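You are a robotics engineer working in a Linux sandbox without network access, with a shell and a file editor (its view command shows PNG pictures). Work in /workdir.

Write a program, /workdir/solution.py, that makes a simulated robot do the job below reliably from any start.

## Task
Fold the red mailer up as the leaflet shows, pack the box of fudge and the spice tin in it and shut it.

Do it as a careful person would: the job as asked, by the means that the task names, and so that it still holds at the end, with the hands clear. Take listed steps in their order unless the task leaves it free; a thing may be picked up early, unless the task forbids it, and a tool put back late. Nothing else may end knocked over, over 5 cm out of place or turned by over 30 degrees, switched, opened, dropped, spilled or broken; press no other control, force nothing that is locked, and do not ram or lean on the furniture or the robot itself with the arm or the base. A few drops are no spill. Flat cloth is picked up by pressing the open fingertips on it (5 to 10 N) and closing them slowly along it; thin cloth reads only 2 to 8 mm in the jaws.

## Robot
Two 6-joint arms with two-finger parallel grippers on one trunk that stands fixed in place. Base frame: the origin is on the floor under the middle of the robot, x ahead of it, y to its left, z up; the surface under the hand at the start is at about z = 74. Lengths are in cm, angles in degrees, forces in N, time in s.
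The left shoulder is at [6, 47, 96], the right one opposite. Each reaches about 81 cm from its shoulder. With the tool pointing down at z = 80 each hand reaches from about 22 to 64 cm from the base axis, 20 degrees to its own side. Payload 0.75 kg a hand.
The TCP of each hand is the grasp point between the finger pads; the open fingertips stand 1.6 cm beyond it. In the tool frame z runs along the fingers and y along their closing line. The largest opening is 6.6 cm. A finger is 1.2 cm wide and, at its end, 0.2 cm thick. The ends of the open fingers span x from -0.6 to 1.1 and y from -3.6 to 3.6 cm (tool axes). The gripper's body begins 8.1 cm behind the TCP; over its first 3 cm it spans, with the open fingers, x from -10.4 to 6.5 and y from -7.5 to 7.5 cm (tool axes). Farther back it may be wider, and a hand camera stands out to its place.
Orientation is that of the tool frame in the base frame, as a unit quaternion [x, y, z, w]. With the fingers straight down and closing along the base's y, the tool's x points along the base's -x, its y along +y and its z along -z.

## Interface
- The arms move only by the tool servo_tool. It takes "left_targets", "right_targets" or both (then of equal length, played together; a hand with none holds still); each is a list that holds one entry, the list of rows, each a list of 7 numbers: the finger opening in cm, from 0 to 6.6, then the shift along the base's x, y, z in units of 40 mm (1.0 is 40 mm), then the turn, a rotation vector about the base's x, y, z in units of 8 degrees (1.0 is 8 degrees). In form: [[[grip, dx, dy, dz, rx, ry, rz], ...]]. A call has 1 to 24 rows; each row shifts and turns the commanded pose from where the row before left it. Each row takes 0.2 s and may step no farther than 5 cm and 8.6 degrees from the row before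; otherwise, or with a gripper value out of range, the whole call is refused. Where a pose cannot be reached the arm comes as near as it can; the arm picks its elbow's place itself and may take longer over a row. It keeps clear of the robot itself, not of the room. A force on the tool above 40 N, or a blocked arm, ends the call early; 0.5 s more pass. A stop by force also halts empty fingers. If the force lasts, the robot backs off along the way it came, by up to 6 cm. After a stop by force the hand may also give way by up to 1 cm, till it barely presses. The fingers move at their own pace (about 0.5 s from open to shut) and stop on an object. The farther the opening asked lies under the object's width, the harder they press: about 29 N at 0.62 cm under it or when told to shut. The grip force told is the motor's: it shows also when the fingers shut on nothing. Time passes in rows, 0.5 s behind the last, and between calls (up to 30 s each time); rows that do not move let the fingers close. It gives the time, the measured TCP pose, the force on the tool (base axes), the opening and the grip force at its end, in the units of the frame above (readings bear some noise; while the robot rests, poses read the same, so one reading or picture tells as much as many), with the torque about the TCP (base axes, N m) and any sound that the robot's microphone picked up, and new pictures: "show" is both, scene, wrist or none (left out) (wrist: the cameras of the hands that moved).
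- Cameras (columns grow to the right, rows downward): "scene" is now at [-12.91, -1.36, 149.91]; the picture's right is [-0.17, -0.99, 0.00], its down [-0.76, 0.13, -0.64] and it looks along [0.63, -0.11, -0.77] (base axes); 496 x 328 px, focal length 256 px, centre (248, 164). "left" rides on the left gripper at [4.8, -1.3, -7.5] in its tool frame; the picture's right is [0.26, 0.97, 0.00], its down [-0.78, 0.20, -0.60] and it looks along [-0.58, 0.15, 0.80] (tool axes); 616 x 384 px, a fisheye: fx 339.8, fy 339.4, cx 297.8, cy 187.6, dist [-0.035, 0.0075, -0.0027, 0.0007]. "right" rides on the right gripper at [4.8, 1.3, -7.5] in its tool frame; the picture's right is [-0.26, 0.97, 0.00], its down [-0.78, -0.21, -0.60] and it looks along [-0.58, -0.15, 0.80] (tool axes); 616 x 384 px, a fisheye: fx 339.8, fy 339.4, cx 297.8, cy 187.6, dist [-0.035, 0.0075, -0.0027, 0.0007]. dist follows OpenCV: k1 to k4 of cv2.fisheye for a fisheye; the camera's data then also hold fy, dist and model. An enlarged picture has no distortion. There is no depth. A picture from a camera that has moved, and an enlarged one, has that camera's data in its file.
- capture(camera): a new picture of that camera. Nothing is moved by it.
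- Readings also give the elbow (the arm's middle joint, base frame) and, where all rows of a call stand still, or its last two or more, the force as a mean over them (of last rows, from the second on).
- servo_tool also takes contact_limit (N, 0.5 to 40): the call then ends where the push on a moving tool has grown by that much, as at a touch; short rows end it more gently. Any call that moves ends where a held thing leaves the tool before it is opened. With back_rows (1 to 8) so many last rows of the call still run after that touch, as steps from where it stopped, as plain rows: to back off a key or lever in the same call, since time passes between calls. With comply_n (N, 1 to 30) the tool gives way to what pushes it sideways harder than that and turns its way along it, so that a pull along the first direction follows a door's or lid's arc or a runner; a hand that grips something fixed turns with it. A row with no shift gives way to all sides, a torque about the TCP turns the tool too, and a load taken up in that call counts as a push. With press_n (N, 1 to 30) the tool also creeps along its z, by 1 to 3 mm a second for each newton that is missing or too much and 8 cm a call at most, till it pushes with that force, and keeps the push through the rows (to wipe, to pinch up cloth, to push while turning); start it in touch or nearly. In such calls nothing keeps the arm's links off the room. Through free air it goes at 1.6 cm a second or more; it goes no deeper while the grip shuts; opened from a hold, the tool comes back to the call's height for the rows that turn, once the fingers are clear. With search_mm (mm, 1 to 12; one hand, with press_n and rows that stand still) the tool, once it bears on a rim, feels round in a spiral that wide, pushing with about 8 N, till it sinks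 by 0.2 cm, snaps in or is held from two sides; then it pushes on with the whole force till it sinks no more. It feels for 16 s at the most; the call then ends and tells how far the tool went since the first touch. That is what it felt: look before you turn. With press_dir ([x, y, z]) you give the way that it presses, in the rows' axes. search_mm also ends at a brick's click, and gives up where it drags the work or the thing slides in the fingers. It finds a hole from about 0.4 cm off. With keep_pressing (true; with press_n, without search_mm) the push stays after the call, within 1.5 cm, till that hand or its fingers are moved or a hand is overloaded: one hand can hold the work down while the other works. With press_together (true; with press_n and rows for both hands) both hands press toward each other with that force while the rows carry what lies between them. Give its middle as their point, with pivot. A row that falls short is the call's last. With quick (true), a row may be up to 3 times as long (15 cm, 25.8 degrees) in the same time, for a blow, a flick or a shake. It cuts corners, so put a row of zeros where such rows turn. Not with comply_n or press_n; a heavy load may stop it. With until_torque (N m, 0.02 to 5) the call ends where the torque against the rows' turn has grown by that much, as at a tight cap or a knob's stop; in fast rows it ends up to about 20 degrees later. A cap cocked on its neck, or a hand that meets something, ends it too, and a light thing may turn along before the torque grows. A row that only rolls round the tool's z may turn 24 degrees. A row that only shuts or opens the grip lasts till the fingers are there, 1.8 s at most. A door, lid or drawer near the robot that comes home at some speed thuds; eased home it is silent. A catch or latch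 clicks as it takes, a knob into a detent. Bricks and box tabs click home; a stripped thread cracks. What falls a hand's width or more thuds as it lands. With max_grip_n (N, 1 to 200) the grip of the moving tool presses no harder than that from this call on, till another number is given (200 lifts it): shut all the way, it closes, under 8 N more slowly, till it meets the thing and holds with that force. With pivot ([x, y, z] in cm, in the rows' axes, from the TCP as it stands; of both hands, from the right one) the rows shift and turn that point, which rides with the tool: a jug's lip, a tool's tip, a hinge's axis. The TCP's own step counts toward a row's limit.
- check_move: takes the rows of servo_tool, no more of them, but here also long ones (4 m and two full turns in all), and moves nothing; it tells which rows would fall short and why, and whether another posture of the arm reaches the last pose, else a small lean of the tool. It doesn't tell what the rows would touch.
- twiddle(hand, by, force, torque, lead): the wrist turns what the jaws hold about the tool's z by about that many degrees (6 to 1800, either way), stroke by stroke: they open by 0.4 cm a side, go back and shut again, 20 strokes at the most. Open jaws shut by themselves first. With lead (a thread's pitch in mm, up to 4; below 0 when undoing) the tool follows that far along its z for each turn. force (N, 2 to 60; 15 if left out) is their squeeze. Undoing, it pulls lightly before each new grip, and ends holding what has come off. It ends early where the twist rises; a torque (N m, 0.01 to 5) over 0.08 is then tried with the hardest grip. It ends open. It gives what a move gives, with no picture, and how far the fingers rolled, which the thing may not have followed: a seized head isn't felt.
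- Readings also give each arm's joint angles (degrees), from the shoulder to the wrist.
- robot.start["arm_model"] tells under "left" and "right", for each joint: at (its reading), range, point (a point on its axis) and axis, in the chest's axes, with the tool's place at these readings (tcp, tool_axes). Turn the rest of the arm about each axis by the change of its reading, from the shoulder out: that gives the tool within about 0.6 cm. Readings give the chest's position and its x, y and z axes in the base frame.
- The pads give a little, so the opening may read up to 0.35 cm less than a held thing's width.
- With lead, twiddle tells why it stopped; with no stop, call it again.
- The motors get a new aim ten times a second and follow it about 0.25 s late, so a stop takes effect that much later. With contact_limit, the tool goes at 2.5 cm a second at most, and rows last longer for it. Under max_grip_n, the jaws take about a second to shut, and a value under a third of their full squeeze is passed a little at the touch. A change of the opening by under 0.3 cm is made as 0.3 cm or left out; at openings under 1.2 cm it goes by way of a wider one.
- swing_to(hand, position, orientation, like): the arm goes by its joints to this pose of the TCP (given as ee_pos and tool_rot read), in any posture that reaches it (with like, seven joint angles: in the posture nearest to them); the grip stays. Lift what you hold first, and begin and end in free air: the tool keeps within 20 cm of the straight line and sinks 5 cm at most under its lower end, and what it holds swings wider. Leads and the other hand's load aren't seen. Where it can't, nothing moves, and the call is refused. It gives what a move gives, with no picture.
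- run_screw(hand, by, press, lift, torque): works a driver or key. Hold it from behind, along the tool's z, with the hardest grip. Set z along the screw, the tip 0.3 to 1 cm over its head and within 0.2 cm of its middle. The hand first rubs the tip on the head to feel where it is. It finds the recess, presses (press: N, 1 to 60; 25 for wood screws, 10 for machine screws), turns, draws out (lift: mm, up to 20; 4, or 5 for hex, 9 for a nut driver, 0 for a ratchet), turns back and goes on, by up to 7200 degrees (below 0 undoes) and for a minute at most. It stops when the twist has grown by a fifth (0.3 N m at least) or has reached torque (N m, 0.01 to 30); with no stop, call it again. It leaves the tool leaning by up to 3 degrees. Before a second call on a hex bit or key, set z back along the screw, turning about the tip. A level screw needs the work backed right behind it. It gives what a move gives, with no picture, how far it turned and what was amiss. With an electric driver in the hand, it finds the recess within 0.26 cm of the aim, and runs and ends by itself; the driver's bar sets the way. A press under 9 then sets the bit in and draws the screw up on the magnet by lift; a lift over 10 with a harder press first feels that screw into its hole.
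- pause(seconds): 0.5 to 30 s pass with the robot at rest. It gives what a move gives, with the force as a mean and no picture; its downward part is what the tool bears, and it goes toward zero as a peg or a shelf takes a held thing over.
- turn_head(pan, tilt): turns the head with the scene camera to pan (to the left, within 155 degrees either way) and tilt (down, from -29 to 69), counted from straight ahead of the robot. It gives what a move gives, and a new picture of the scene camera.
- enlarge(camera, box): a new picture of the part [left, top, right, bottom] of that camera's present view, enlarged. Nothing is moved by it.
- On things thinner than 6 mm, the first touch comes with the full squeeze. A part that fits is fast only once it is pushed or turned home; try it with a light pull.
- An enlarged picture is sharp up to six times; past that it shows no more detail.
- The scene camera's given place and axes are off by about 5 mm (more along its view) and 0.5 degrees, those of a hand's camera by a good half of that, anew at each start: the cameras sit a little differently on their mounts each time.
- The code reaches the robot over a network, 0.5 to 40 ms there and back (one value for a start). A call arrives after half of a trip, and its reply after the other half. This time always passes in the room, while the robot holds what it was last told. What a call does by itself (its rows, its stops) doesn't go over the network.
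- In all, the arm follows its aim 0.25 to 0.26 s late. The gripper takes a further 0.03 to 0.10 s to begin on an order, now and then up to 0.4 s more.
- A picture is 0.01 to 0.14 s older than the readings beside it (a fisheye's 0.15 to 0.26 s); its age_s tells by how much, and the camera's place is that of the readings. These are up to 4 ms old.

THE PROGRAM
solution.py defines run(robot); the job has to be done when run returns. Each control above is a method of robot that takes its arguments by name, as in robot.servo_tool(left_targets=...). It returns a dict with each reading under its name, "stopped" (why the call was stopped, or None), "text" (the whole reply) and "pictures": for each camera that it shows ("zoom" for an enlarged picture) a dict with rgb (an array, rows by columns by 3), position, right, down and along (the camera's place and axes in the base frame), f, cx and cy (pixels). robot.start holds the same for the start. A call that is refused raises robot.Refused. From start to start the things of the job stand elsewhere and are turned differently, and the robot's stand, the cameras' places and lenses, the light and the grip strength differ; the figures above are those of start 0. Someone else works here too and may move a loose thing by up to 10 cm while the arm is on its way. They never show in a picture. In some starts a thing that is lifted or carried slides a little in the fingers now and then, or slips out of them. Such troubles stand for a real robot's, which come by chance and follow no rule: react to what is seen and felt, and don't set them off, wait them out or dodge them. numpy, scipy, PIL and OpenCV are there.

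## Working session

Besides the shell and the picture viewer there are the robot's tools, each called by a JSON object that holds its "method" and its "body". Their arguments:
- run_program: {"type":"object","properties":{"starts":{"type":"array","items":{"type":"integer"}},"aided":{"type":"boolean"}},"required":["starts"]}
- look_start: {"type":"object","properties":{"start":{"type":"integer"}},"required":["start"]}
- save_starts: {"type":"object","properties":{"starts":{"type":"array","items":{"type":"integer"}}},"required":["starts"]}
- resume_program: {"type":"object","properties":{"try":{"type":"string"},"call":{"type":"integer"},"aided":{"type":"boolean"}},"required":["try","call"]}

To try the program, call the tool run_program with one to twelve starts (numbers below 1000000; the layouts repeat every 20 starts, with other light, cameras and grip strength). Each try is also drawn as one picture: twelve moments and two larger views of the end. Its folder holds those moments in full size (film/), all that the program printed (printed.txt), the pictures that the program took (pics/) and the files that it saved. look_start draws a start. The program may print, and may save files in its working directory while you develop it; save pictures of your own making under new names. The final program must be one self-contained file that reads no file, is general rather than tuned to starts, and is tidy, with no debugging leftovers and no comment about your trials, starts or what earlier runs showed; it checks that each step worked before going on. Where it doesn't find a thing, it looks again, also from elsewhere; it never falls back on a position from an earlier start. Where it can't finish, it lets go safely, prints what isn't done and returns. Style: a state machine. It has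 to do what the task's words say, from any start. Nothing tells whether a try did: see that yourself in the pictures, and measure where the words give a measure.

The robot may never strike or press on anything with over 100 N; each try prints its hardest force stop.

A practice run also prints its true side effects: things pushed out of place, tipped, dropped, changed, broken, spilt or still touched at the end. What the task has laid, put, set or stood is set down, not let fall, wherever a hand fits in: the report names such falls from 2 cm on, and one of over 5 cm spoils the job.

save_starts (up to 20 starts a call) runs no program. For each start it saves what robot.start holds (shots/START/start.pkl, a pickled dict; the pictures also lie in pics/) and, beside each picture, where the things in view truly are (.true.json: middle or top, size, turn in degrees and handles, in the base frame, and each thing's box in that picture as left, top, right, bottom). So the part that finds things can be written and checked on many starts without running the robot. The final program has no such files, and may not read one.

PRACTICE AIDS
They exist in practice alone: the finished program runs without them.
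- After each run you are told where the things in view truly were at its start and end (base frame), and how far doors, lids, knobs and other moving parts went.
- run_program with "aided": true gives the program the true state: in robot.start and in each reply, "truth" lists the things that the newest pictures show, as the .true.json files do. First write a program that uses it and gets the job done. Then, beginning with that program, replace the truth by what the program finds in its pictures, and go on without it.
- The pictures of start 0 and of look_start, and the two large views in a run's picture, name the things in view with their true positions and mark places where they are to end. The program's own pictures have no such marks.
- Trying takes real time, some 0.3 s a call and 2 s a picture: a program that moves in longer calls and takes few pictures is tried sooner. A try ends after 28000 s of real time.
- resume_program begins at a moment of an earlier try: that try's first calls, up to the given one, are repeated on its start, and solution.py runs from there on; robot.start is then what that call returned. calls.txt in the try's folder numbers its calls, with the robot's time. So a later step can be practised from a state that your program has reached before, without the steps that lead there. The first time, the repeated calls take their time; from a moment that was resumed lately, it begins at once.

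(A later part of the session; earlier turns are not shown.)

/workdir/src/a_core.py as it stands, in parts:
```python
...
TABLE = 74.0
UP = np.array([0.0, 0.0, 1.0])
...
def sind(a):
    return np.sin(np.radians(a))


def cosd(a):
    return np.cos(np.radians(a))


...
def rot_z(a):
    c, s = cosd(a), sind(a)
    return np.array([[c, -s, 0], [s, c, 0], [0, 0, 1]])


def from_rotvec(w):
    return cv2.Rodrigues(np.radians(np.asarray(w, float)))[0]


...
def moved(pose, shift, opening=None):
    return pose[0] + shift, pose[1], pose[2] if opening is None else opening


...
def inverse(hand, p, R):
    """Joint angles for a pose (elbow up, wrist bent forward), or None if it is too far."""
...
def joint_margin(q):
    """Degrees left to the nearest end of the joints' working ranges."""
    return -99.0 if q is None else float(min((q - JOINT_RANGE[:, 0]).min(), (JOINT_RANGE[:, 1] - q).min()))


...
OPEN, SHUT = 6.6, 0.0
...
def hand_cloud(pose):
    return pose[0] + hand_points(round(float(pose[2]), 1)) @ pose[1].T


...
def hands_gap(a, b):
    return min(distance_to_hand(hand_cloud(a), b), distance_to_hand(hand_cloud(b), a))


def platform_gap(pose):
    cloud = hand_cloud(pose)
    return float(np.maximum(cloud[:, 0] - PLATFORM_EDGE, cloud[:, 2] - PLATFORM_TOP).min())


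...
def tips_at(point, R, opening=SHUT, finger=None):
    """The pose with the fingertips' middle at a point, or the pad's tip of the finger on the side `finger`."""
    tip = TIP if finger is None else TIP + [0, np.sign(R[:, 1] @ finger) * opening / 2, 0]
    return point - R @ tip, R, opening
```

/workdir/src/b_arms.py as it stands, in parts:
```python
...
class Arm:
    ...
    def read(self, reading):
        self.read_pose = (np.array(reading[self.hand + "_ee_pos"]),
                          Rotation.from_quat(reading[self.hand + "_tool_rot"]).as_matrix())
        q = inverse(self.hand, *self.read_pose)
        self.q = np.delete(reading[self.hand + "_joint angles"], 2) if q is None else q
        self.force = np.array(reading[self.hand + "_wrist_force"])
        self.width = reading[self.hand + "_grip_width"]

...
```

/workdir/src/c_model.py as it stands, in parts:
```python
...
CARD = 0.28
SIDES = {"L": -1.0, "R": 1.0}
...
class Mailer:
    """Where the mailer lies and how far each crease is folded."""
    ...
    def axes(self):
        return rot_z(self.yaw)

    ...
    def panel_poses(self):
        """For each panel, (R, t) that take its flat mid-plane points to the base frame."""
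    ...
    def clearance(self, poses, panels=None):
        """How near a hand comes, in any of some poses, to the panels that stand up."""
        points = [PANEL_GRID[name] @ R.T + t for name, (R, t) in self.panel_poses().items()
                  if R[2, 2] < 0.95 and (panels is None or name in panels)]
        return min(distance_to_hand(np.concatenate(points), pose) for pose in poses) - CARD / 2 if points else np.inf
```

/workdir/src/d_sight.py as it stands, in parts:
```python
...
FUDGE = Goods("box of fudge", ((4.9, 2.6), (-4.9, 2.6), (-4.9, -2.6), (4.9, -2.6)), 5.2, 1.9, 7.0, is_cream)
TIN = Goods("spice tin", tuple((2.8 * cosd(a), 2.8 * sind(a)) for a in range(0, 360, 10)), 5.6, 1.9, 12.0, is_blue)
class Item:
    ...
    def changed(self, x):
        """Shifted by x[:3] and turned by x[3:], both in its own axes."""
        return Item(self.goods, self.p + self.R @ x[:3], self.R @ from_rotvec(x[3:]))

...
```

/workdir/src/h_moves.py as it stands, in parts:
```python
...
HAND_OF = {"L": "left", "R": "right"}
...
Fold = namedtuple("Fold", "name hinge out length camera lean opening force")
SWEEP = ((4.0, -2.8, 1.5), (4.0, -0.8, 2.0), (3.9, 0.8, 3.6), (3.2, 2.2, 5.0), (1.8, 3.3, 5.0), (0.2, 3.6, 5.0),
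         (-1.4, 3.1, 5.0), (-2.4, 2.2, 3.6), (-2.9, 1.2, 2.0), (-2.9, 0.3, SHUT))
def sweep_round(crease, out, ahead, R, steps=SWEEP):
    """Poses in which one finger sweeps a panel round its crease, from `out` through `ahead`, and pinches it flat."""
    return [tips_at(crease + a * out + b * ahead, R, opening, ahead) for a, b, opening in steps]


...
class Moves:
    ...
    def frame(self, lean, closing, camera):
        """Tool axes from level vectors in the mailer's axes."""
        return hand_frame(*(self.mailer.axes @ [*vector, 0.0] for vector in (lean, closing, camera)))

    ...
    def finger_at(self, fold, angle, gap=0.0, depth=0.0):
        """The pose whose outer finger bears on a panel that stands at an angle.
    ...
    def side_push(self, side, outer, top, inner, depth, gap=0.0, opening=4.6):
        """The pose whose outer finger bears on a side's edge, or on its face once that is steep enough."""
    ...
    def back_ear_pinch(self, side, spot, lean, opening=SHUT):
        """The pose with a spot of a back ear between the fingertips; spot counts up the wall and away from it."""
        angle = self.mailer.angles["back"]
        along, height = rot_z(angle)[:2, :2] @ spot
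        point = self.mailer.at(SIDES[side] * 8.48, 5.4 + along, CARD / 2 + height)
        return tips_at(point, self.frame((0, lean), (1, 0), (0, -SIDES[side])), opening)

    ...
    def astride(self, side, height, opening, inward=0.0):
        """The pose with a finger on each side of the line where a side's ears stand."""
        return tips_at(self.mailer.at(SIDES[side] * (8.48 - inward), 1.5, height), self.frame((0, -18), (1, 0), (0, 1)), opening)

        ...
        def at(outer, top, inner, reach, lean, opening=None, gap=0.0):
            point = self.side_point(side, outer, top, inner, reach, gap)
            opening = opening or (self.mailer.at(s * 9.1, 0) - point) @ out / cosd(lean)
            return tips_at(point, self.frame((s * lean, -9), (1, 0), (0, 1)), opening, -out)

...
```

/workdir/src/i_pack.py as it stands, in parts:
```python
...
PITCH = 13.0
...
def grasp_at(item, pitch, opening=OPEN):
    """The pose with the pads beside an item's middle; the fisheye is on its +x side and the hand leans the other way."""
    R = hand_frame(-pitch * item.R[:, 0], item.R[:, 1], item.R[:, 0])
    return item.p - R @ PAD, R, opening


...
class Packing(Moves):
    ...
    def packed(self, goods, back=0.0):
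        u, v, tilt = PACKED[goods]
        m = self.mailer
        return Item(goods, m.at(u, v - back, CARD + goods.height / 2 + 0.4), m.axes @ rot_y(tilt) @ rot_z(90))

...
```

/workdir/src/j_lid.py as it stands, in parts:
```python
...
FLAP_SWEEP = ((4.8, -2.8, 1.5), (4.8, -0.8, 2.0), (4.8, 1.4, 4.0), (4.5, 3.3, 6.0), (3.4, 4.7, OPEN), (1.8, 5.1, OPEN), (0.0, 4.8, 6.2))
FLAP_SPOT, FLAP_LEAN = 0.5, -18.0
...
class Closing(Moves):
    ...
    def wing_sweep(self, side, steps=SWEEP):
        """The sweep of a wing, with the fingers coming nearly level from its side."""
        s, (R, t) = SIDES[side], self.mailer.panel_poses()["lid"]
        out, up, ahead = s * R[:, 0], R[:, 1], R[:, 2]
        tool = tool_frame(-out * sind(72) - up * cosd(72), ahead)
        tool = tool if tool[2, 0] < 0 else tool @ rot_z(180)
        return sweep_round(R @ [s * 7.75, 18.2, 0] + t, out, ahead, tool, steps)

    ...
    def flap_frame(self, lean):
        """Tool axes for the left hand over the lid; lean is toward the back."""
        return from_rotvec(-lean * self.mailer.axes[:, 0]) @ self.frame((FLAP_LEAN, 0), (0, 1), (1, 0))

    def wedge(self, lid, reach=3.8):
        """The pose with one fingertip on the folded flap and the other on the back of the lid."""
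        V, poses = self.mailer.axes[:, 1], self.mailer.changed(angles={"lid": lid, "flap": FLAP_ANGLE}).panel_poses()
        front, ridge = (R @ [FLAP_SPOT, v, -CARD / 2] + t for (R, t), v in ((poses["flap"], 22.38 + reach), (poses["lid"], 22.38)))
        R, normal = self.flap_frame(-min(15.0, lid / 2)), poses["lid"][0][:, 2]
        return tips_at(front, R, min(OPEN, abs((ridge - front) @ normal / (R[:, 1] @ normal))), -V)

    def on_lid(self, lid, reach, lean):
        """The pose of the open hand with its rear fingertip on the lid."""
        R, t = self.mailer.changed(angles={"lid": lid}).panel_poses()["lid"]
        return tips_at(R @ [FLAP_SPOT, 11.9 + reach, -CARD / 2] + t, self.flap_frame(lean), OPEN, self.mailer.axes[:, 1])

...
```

View /tmp/top.png

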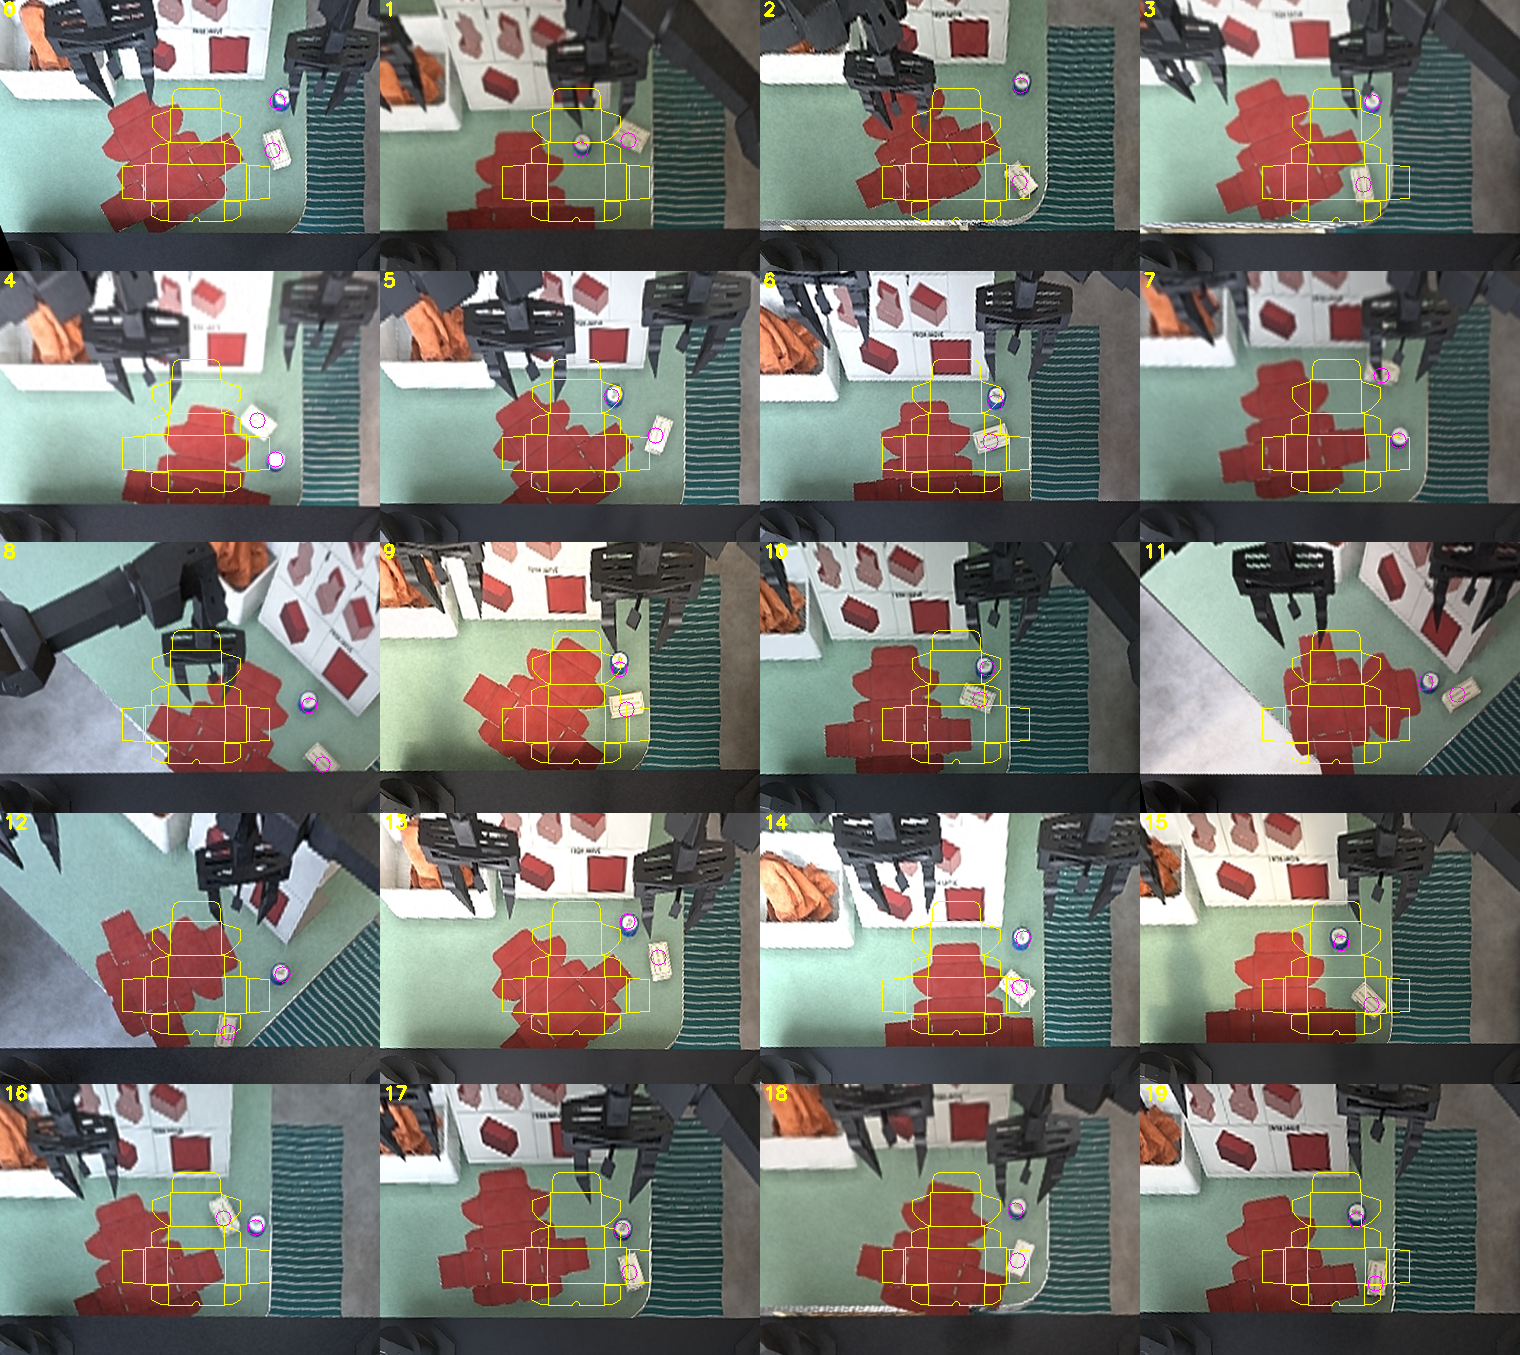

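```bash
cd /workdir; cat > dev/feas.py <<'EOF'
exec(open('/workdir/dev/off.py').read())
def keyposes(J):
    m=J.mailer; K={}
    def crease(hand,fold,angle): return [(hand,p) for p in [moved(J.finger_at(fold,0,1.6),0.3*UP),moved(J.finger_at(fold,0,0.8),9*UP),J.finger_at(fold,40,0,0.3)]+[J.finger_at(fold,a,0,1.3) for a in (80,110,angle)]+[moved(J.finger_at(fold,85,1.2,1.3),5*UP)]]
    def hold(hand,spot,R): p=tips_at(m.at(*spot,CARD),R); return [(hand,p),(hand,moved(p,9*UP))]
    K['front']=hold('right',(4.5,3.3),J.frame((28,0),(0,1),(-1,0)))+crease('left',Fold('front',(3.5,-5.4),(0,-1),6.5,(1,0),(-8,-9),OPEN,12.5),40)[:3]+crease('left',Fold('front',(-2.8,-5.4),(0,-1),6.5,(1,0),(-10,-7),OPEN,9),149)
    K['bears']=hold('left',(-4.0,2.0),J.frame((-14,-10),(1,0),(0,1)))+hold('right',(2.9,0.7),J.frame((11,-15),(1,0),(0,1)))
    for side,s in SIDES.items(): K['bears']+=crease(HAND_OF[side],Fold('back ear '+side,(s*8.48,7.2),(s,0),4.97,(0,-1),(13*s,0),3.2,8),171)
    def turn(p,a): T=from_rotvec(a*m.axes[:,0]); h=m.at(0,5.4,CARD/2); return (h+T@(p[0]-h),T@p[1],p[2])
    b=[]
    for side,lean in (('L',15),('R',5)):
        p=J.back_ear_pinch(side,(1.8,3.2),lean); b+=[(HAND_OF[side],x) for x in (p,moved(p,7*UP),turn(p,38),moved(turn(p,38),6*UP))]
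    m.angles['back']=35; p=J.back_ear_pinch('L',(3.2,3.1),30); m.angles['back']=0
    b+=[('left',x) for x in (p,moved(p,5*UP),turn(p,30),turn(p,58),moved(turn(p,58),10*UP,2.4))]+[('right',J.astride('R',CARD,3.0,0.4)),('right',moved(J.astride('R',CARD,3.0,0.4),13*UP))]
    K['back']=b
    for side,s in SIDES.items():
        hand=HAND_OF[side]; fold=Fold("inner " + side, (s * 15.33, -0.5), (s, 0), 6.95, (0, 1), (9 * s, -3), 4.6, 10)
        K['side'+side]=[(hand,p) for p in [J.finger_at(fold,0,1.6),moved(J.finger_at(fold,0,0.8),9*UP),J.side_push(side,30,10,38,1.6),J.side_push(side,60,10,33,2.2),J.side_push(side,90,7,22,5.1,0,OPEN),J.side_push(side,92,60,34,5.1,0,OPEN),J.side_push(side,92,102,34,5.1,0,OPEN),
           tips_at(m.at(s * 9.05, -0.5, 0.75), J.frame((s * 2, -9), (1, 0), (0, 1)), 4.2, s*m.axes[:,0]),tips_at(m.at(s * 9.05, -0.5, 14), J.frame((s * 2, -9), (1, 0), (0, 1)), 1.2, s*m.axes[:,0])]]
    m.angles['back']=90
    K['pack']=[(h,moved(grasp_at(J.packed(g,b),PITCH,g.width+0.7),z*UP)) for h in ['right'] for g in (FUDGE,TIN) for z,b in ((0,0),(7.3,2))]
    K['packL']=[('left',p) for h,p in K['pack']]
    K['wings']=[(HAND_OF[side],p) for side in SIDES for p in J.wing_sweep(side,((8.5,2.5,5),(8,-2.8,1.5),*SWEEP[::2]))]
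    R, t = m.panel_poses()["lid"]; sweep = sweep_round(R @ [FLAP_SPOT, 22.38, 0] + t, R[:, 1], R[:, 2], J.flap_frame(0), FLAP_SWEEP)
    K['lid']=[('left',p) for p in [moved(sweep[0], -9 * R[:, 0]),*sweep[::2],J.wedge(0),J.wedge(30),J.wedge(63),J.on_lid(88,6.8,6),tips_at(m.at(0, -3.6, 6.8), J.flap_frame(5))]]+[('right',tips_at(m.at(8.65, -1.5, 6.8), J.frame((25, 0), (1, 0), (0, 1)), 0.6))]
    m.angles['back']=0
    return K
J.mailer=Mailer(0,0,0); K=keyposes(J)
def margins(poses,x,y,yaw):
    T=rot_z(yaw); jm=99; pg=99
    for h,(p,R,o) in poses:
        P=(T@p+[x,y,0],T@R,o); jm=min(jm,joint_margin(inverse(h,*P[:2]))); pg=min(pg,platform_gap(P))
    return jm,pg
def show(poses,yaws,xs=np.arange(40,25.9,-1.5),ys=np.arange(20,-5,-2)):
    print('      '+' | '.join(f'{yaw:<{len(ys)}}' for yaw in yaws))
    for x in xs:
        print(f'{x:5.1f} '+' | '.join(''.join((lambda jm,pg:'.' if jm<3 else 'p' if pg<1 else str(min(9,int(jm/3))) if pg>2 else 'o')(*margins(poses,x,y,yaw)) for y in ys) for yaw in yaws))
if __name__=='__main__' and len(sys.argv)>1:
    for k in sys.argv[1:]:
        print(k,'(y from 20 down to -4)'); show(K[k],(-45,-55,-65,-75,-82,-90,-98,-105,-115) )
EOF
python3 dev/feas.py front bears back sideL sideR pack packL wings lid
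```

```text
front (y from 20 down to -4)
      -45           | -55           | -65           | -75           | -82           | -90           | -98           | -105          | -115         
 40.0 ............. | ............. | ............. | ............. | ............. | .....13222221 | ....234555553 | ...1234565543 | .....12343322
 38.5 ............. | ............. | ............. | ............. | ............. | ....122211111 | ...oooooooooo | ...oooooooooo | ......1233221
 37.0 ............. | ............. | ............. | ............. | ............. | ....ppppp.... | ...pppppppppp | ..ppppppppppp | ......ppppppp
 35.5 ............. | ............. | ............. | ............. | ............. | ...p......... | ..ppppppppppp | ..ppppppppppp | .......ppppp.
 34.0 ............. | ............. | ............. | ............. | ............. | ............. | ..ppppppppppp | .pppppppppppp | ........pp...
 32.5 .........p... | ............. | ............. | ............. | ............. | ............. | ..ppppppppppp | ..ppppppppppp | .............
 31.0 ........pp... | .......pppp.. | ............. | ............. | ............. | ............. | ...pppppppppp | ...pppppppppp | .............
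 29.5 ........pp... | ......ppppp.. | ............. | ............. | ............. | ............. | ............. | ...pppppppppp | .............
 28.0 .......pppp.. | .....ppppppp. | ............. | ............. | ............. | ............. | ............. | ....pppppp... | .............
 26.5 .......pppp.. | .....ppppppp. | ............. | ............. | ............. | ............. | ............. | ....ppppp.... | .............
bears (y from 20 down to -4)
      -45           | -55           | -65           | -75           | -82           | -90           | -98           | -105          | -115         
 40.0 ............. | ............. | ............. | ...........12 | ..........121 | .........121. | ........121.. | .......121... | .............
 38.5 ............. | ............. | ............1 | ...........23 | ..........232 | .........232. | ........232.. | .......122... | .............
 37.0 ............. | ............. | ...........11 | ..........134 | .........1343 | ........13431 | .......13431. | .......1331.. | .............
 35.5 ............. | ............. | ..........122 | .........1244 | ........12344 | .......123532 | ......1244321 | ......123421. | .............
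 34.0 ............. | ............. | ..........ooo | .........2345 | ........23454 | .......234543 | ......ooooooo | ......oooooo. | ..........p..
 32.5 ............. | ............. | .........pppp | ........ooooo | .......oooooo | ......ppppppp | .....pppppppp | ......ppppppp | ..........pp.
 31.0 ............. | ............. | .........pppp | .......pppppp | .......pppppp | ......ppppppp | .....pppppppp | ......ppppppp | ..........pp.
 29.5 ............. | .........pp.. | ........ppppp | .......pppppp | ......ppppppp | .....pppppppp | ....ppppppppp | .....pppppppp | .........pppp
 28.0 ............. | .........pp.. | ........ppppp | ......ppppppp | ......ppppppp | .....pppppppp | ....ppppppppp | .....pppppppp | .........pppp
 26.5 ............. | ........pppp. | .......pppppp | ......ppppppp | .....pppppppp | .....pppppppp | ....ppppppppp | .....pppppppp | ........ppppp
back (y from 20 down to -4)
      -45           | -55           | -65           | -75           | -82           | -90           | -98           | -105          | -115         
 40.0 ............. | ............. | ............. | ............. | ............. | ............. | ............. | ............. | .............
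 38.5 ............. | ............. | ............. | ............. | ............. | ............. | ............. | ............. | .............
 37.0 ............. | ............. | ............o | ...........o. | .........1... | ............. | ............. | ............. | .............
 35.5 ............. | ............. | ...........pp | ..........ooo | .........oo.. | ........1.... | ......1...... | .....o....... | .............
 34.0 ............. | ............p | ..........ppp | .........pppp | ........pppp. | .......ooo... | ......oo..... | .....pp...... | .............
 32.5 ............. | ...........pp | ..........ppp | ........ppppp | .......pppppp | ......ppppp.. | .....pppp.... | ....pppp..... | .............
 31.0 ............. | ..........ppp | .........pppp | ........ppppp | .......pppppp | ......pppppp. | .....ppppp... | ....ppppp.... | ......p......
 29.5 ............. | ..........ppp | .........pppp | .......pppppp | ......ppppppp | .....pppppppp | ....ppppppp.. | ...pppppp.... | ......pp.....
 28.0 ..........p.. | .........pppp | ........ppppp | .......pppppp | ......ppppppp | .....pppppppp | ....pppppppp. | ...ppppppp... | .....ppp.....
 26.5 ..........p.. | .........pppp | ........ppppp | ......ppppppp | .....pppppppp | ....ppppppppp | ...ppppppppp. | ...pppppppp.. | .....pppp....
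sideL (y from 20 down to -4)
      -45           | -55           | -65           | -75           | -82           | -90           | -98           | -105          | -115         
 40.0 ....ppppppppp | .....pppppppp | .pppppppppppp | ...1333344555 | .....13455665 | ........23455 | ...........12 | ............. | .............
 38.5 ....ppppppppp | .....pppppppp | ....ppppppppp | ...oooooooooo | .....13445566 | ........23456 | ..........123 | ............. | .............
 37.0 .....pppppppp | ......ppppppp | ......ppppppp | ...pppppppppp | .....13344556 | .......123566 | ..........123 | ............. | .............
 35.5 .....pppppppp | ......ppppppp | ......ppppppp | ...pppppppppp | .....oooooooo | .......124566 | ..........123 | ............. | .............
 34.0 .....pppppppp | .......pppppp | .......pppppp | ....ppppppppp | .....pppppppp | .......134556 | ..........124 | ............. | .............
 32.5 .....pppppppp | .......pppppp | ........ppppp | ......ppppppp | .....pppppppp | .......oooooo | ..........ooo | ............1 | .............
 31.0 .....pppppppp | .......pppppp | ........ppppp | .......pppppp | .....pppppppp | .......pppppp | .........pppp | ............o | .............
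 29.5 ....ppppppppp | .......pppppp | ........ppppp | ........ppppp | ......ppppppp | .......pppppp | .........pppp | ............p | .............
 28.0 ....ppppppppp | .......pppppp | .........pppp | .........pppp | ........ppppp | .......pppppp | .........pppp | ...........pp | .............
 26.5 ....ppppppppp | .......pppppp | .........pppp | .........pppp | ........ppppp | .......pppppp | .........pppp | ...........pp | .............
sideR (y from 20 down to -4)
      -45           | -55           | -65           | -75           | -82           | -90           | -98           | -105          | -115         
 40.0 ............. | ............. | ............. | .....11...... | .....13321... | .....13455432 | .....13456655 | .....13455544 | ......ppppppp
 38.5 ............. | ............. | ............. | .....211..... | .....233321.. | .....23565432 | .....23566554 | .....oooooooo | .....pppppppp
 37.0 ............. | ............. | ............. | ....1221..... | ....1344321.. | ....134566532 | ....134565544 | ....ppppppppp | .....pppppppp
 35.5 ............. | ............. | ............. | ....1321..... | ....2344321.. | ....234666542 | ....ooooooooo | ....ppppppppp | ....ppppppppp
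 34.0 ............. | ............. | ............. | ....2321..... | ....2455421.. | ....245665543 | ....ppppppppp | ....ppppppppp | ....ppppppppp
 32.5 ............. | ............. | ............. | ...133321.... | ...oooooooo.. | ...oooooooooo | ...pppppppppp | ....ppppppppp | ....ppppppppp
 31.0 ............. | ............. | ...1......... | ...oooooo.... | ...ppppppppp. | ...pppppppppp | ...pppppppppp | ...pppppppppp | ....ppppppppp
 29.5 ............. | ............. | ...oo........ | ...pppppp.... | ...ppppppppp. | ...pppppppppp | ...pppppppppp | ...pppppppppp | ...pppppppppp
 28.0 ............. | ............. | ...pp........ | ..pppppppp... | ..pppppppppp. | ..ppppppppppp | ...pppppppppp | ...ppppppppp. | ...ppppppppp.
 26.5 ............. | ............. | ..pppp....... | ..pppppppp... | ..pppppppppp. | ..ppppppppppp | ..ppppppppppp | ...ppppppppp. | ...ppppppppp.
pack (y from 20 down to -4)
      -45           | -55           | -65           | -75           | -82           | -90           | -98           | -105          | -115         
 40.0 ............. | .........2211 | .........1345 | ..........235 | ..........134 | ...........24 | ...........13 | ...........12 | ............2
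 38.5 ............. | ........12221 | .........2356 | .........1345 | ..........235 | ..........134 | ...........24 | ...........23 | ...........12
 37.0 ............. | ........23322 | ........12456 | .........2346 | .........1345 | ..........235 | ..........134 | ..........124 | ...........13
 35.5 ............. | .......124333 | ........13456 | .........2456 | .........2346 | .........1345 | ..........235 | ..........134 | ...........24
 34.0 .......1..... | .......134443 | ........ooooo | ........ooooo | .........2456 | .........1345 | .........1245 | ..........ooo | ..........ooo
 32.5 ......oooo... | .......pppppp | .......pppppp | ........ppppp | ........ppppp | .........oooo | .........pppp | .........pppp | ..........ppp
 31.0 ......ppppp.. | .......pppppp | .......pppppp | ........ppppp | ........ppppp | ........ppppp | .........pppp | .........pppp | ..........ppp
 29.5 ......ppppppp | ......ppppppp | .......pppppp | .......pppppp | ........ppppp | ........ppppp | ........ppppp | .........pppp | .........pppp
 28.0 ......ppppppp | ......ppppppp | .......pppppp | .......pppppp | .......pppppp | ........ppppp | ........ppppp | .........pppp | .........pppp
 26.5 .....pppppppp | ......ppppppp | ......ppppppp | .......pppppp | .......pppppp | ........ppppp | ........ppppp | ........ppppp | .........pppp
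packL (y from 20 down to -4)
      -45           | -55           | -65           | -75           | -82           | -90           | -98           | -105          | -115         
 40.0 88765431..... | 987665321.... | 888765431.... | 7887765421... | 7788765431... | 6778776532... | 66788765431.. | 45678766432.. | ..1234455431.
 38.5 987765421.... | 998765431.... | 898776542.... | 7888765431... | 6788776532... | 66788765431.. | 56778776532.. | 556788765421. | .12344556432.
 37.0 998765431.... | 998776532.... | 8898765431... | 7788876532... | 67788765431.. | 56778776432.. | 556788765421. | 456678765432. | 1234455665421
 35.5 998876542.... | 9998765431... | 7898876532... | 67898765431.. | 66788776432.. | 566788765421. | 556778765431. | 455678876542. | 2344566765431
 34.0 9998765431... | 8998876532... | ooooooooooo.. | ooooooooooo.. | 667888765421. | 566788765431. | 456678876542. | ooooooooooooo | ooooooooooooo
 32.5 oooooooooo... | ppppppppppp.. | ppppppppppp.. | ppppppppppp.. | pppppppppppp. | oooooooooooo. | ppppppppppppp | ppppppppppppp | ppppppppppppp
 31.0 ppppppppppp.. | ppppppppppp.. | ppppppppppp.. | pppppppppppp. | pppppppppppp. | ppppppppppppp | ppppppppppppp | ppppppppppppp | ppppppppppppp
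 29.5 ppppppppppp.. | ppppppppppp.. | pppppppppppp. | pppppppppppp. | pppppppppppp. | ppppppppppppp | ppppppppppppp | ppppppppppppp | ppppppppppppp
 28.0 ppppppppppp.. | pppppppppppp. | pppppppppppp. | pppppppppppp. | ppppppppppppp | ppppppppppppp | ppppppppppppp | ppppppppppppp | ppppppppppppp
 26.5 pppppppppppp. | pppppppppppp. | pppppppppppp. | ppppppppppppp | ppppppppppppp | ppppppppppppp | ppppppppppppp | ppppppppppppp | ppppppppppppp
wings (y from 20 down to -4)
      -45           | -55           | -65           | -75           | -82           | -90           | -98           | -105          | -115         
 40.0 ............. | ............. | ............. | ......1223344 | ..12334455666 | 1234566778887 | 3456677766655 | 4555554444332 | .............
 38.5 ............. | ............. | ............. | .....12333333 | ..23345566666 | 2345567788888 | 4556777666666 | 5544444433333 | .............
 37.0 ............. | ............. | ............. | ....123333333 | .123455555555 | 3445677778887 | 4567666655555 | 4443333333333 | .............
 35.5 ............. | ............. | ............. | ...1222222222 | 1234444444455 | 3456666677777 | 5666655555444 | 3333322222222 | .............
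 34.0 ............. | ............. | ............. | ..11111111111 | 2333333344444 | 4555666666666 | 5665554444444 | 2222222211111 | .............
 32.5 ............. | ............. | ............. | .111111.11111 | 2333333333333 | 4555555555655 | 5554444433333 | 2111111111111 | .............
 31.0 ............. | ............. | ............. | ............. | 2222222222223 | 4444444455555 | 5444333332222 | 1111......... | .............
 29.5 ............. | ............. | ............. | ............. | 1111111112222 | 3333444444444 | 4433332222221 | ............. | .............
 28.0 ............. | ............. | ............. | ............. | 1111111111111 | 3333333333433 | 3332222211111 | ............. | .............
 26.5 ............. | ............. | ............. | ............. | ...........11 | 2222222233333 | 2222111111... | ............. | .............
lid (y from 20 down to -4)
      -45           | -55           | -65           | -75           | -82           | -90           | -98           | -105          | -115         
 40.0 ............. | ............. | ............. | ..1221....... | .13554321.... | 134556663.... | 24556663..... | 3466663...... | 346761.......
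 38.5 ............. | ............. | ............. | .121......... | .24454431.... | 2444556652... | 345556662.... | 35566662..... | 356776.......
 37.0 ............. | ............. | ............. | .21.......... | 1344433221... | 3344456654... | 444455666.... | 455556661.... | 4566775......
 35.5 ............. | ............. | ............. | 11........... | 233432211.... | 33344556543.. | 3444455665... | 444555665.... | 46666665.....
 34.0 ............. | ............. | ............. | ............. | 233321....... | 233344555432. | 33344455663.. | 4444455554... | 555566553....
 32.5 ............. | ............. | ............. | ............. | 2321......... | 223344543332. | 33334455555.. | 33444455442.. | 5555555441...
 31.0 ............. | ............. | ............. | ............. | 221.......... | 2233343322211 | 223334455544. | 33334455433.. | 5445555443...
 29.5 ............. | ............. | ............. | ............. | 1............ | 222333221111. | 2223344554442 | 333334444332. | 44444554332..
 28.0 ............1 | ............. | ....o........ | ............. | ............. | ooooooo...... | ooooooooooooo | 222333443322. | ooooooooooo..
 26.5 ..........ooo | ............. | .ppp......... | ............. | ............. | pppp......... | ppppppppppppp | ppppppppppppp | pppppppppppp.
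```

```bash
cd /workdir; cat > dev/feas2.py <<'EOF'
import sys; sys.argv=sys.argv[:1]
exec(open('/workdir/dev/feas.py').read())
m=J.mailer
def crease(hand,fold,angle): return [(hand,p) for p in [moved(J.finger_at(fold,0,1.6),0.3*UP),moved(J.finger_at(fold,0,0.8),9*UP),J.finger_at(fold,40,0,0.3)]+[J.finger_at(fold,a,0,1.3) for a in (80,110,angle)]+[moved(J.finger_at(fold,85,1.2,1.3),5*UP)]]
FR=crease('right',Fold('front',(-3.5,-5.4),(0,-1),6.5,(-1,0),(8,-9),OPEN,12.5),40)[:3]+crease('right',Fold('front',(2.8,-5.4),(0,-1),6.5,(-1,0),(10,-7),OPEN,9),149)
Y=(-20,-35,-45,-55,-65,-75,-85,-95)
print('right pries'); show(FR,Y)
p=tips_at(m.at(-4.5,3.3,CARD),J.frame((-28,0),(0,1),(1,0))); print('mirror holder'); show([('left',p),('left',moved(p,9*UP))],Y)
# holder frames clear of the prying hand
res=[]
for du in range(-30,1,5):
  for dv in range(-15,31,5):
    if np.hypot(du,dv)>31: continue
    for roll in range(0,360,15):
        cam=(cosd(roll),sind(roll)); R=J.frame((du,dv),(-cam[1],cam[0]),cam); p=tips_at(m.at(-4.5,3.3,CARD),R)
        low=hand_cloud(p); low=low[np.linalg.norm(low-p[0],axis=1)>7][:,2].min()-TABLE
        g=min(hands_gap(p,q) for _,q in FR)
        if g>0.9 and low>2:
            c=min(m.changed(angles={'front':a}).clearance([p]) for a in (60,90,120,149))
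            if c>0.7:
                P=[('left',p),('left',moved(p,9*UP))]
                res.append(([margins(P,*pl) for pl in ((32.5,8,-45),(33,12,-40),(35,6,-65),(38,4,-85))],du,dv,roll,g,c))
sc=lambda r: min(min(j/4,pg) for j,pg in r[0][:3])
for r in sorted(res,key=sc,reverse=True)[:12]: print(r[1:4],np.round(r[4:],1),np.round(r[0],0).tolist())
EOF
time python3 dev/feas2.py
```

```text
right pries
      -20           | -35           | -45           | -55           | -65           | -75           | -85           | -95          
 40.0 ...........13 | ..........134 | .........1345 | ........12456 | ........23466 | .......134566 | .......234444 | .............
 38.5 ...........23 | .........1245 | .........2356 | ........23456 | .......134566 | .......oooooo | ......ooooooo | .............
 37.0 ..........234 | .........2346 | ........13456 | .......oooooo | .......pppppp | ......ppppppp | ......ppppppp | .............
 35.5 .........1345 | ........13456 | .......oooooo | .......pppppp | ......ppppppp | ......ppppppp | ......ppppppp | .............
 34.0 .........2356 | ........ooooo | .......pppppp | ......ppppppp | ......ppppppp | .....pppppppp | .....pppppppp | .............
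 32.5 ........13456 | .......pppppp | ......ppppppp | ......ppppppp | .....pppppppp | .....pppppppp | ............. | .............
 31.0 ........ooooo | .......pppppp | ......ppppppp | .....pppppppp | .....pppppppp | ....ppppppppp | ............. | .............
 29.5 .......pppppp | ......ppppppp | ......ppppppp | .....pppppppp | ....ppppppppp | ....ppppppppp | ............. | .............
 28.0 .......pppppp | ......ppppppp | .....pppppppp | .....pppppppp | ....ppppppppp | ....ppppppppp | ............. | .............
 26.5 ......ppppppp | .....pppppppp | .....pppppppp | ....ppppppppp | ....ppppppppp | ....ppppppppp | ............. | .............
mirror holder
      -20           | -35           | -45           | -55           | -65           | -75           | -85           | -95          
 40.0 ..11223345677 | ........12234 | ...........12 | 11........... | 3322222222334 | 5555444445556 | 8777777777665 | 9999888776554
 38.5 ppppppppppppp | ........11234 | ..........122 | 1............ | 3222211112233 | 5544444444455 | 7776666667766 | 9999998877654
 37.0 ppppppppppppp | ........11234 | ..........112 | 1............ | 3221111111223 | 5444333333445 | 7666666666676 | 9988888887665
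 35.5 ppppppppppppp | ........ppppp | ...........12 | 1............ | 22111....1112 | 4443333333334 | 6665555555666 | 8888888888766
 34.0 ppppppppppppp | ........ppppp | ...........oo | 11........... | 2211.......11 | 4433322222333 | 6655555555556 | 8877777777776
 32.5 ppppppppppppp | .......pppppp | ...........pp | 11........... | 2211......... | 4333222222223 | 5555444444455 | 7777777777777
 31.0 ppppppppppppp | .ppp..ppppppp | ...........pp | oo........... | 2211......... | 3332221111122 | 5544444444445 | 7766666666677
 29.5 ppppppppppppp | .pppppppppppp | ...........pp | pp........... | 2211......... | 3322211111112 | 5444433333344 | 6666666666667
 28.0 ppppppppppppp | ppppppppppppp | ..........ppp | ............. | oooo......... | 3322111....11 | 4443333333333 | 6665555555566
 26.5 ppppppppppppp | ppppppppppppp | ....p.....ppp | ............. | pppp......... | 332211......1 | 4443332222233 | 6555555455555
(-10, 25, 0) [1.1 2.7] [[21.0, 6.0], [23.0, 5.0], [24.0, 14.0], [9.0, 21.0]]
(-15, 25, 255) [1.  2.4] [[23.0, 9.0], [20.0, 9.0], [25.0, 15.0], [10.0, 21.0]]
(-15, 25, 270) [1.  2.3] [[23.0, 9.0], [20.0, 8.0], [25.0, 15.0], [10.0, 21.0]]
(-15, 25, 285) [1.  2.1] [[23.0, 8.0], [20.0, 8.0], [25.0, 15.0], [11.0, 21.0]]
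(-15, 25, 315) [1.3 2. ] [[23.0, 8.0], [20.0, 8.0], [25.0, 14.0], [11.0, 21.0]]
(-15, 25, 330) [1.3 2.1] [[22.0, 8.0], [20.0, 7.0], [25.0, 14.0], [11.0, 20.0]]
(-15, 25, 0) [1.8 2.7] [[22.0, 6.0], [20.0, 5.0], [25.0, 14.0], [11.0, 20.0]]
(-15, 20, 270) [1.1 2.1] [[18.0, 8.0], [15.0, 8.0], [27.0, 14.0], [14.0, 20.0]]
(-10, 20, 0) [1.  2.4] [[13.0, 6.0], [15.0, 5.0], [26.0, 14.0], [13.0, 20.0]]
(-20, 20, 210) [1.  1.7] [[14.0, 8.0], [12.0, 8.0], [28.0, 14.0], [15.0, 20.0]]
(-20, 20, 270) [2.  2.1] [[14.0, 8.0], [12.0, 7.0], [28.0, 14.0], [15.0, 20.0]]
(-20, 20, 285) [1.8 1.8] [[14.0, 7.0], [12.0, 6.0], [28.0, 14.0], [15.0, 20.0]]
real	0m7.570s
user	0m7.632s
sys	0m0.052s
```

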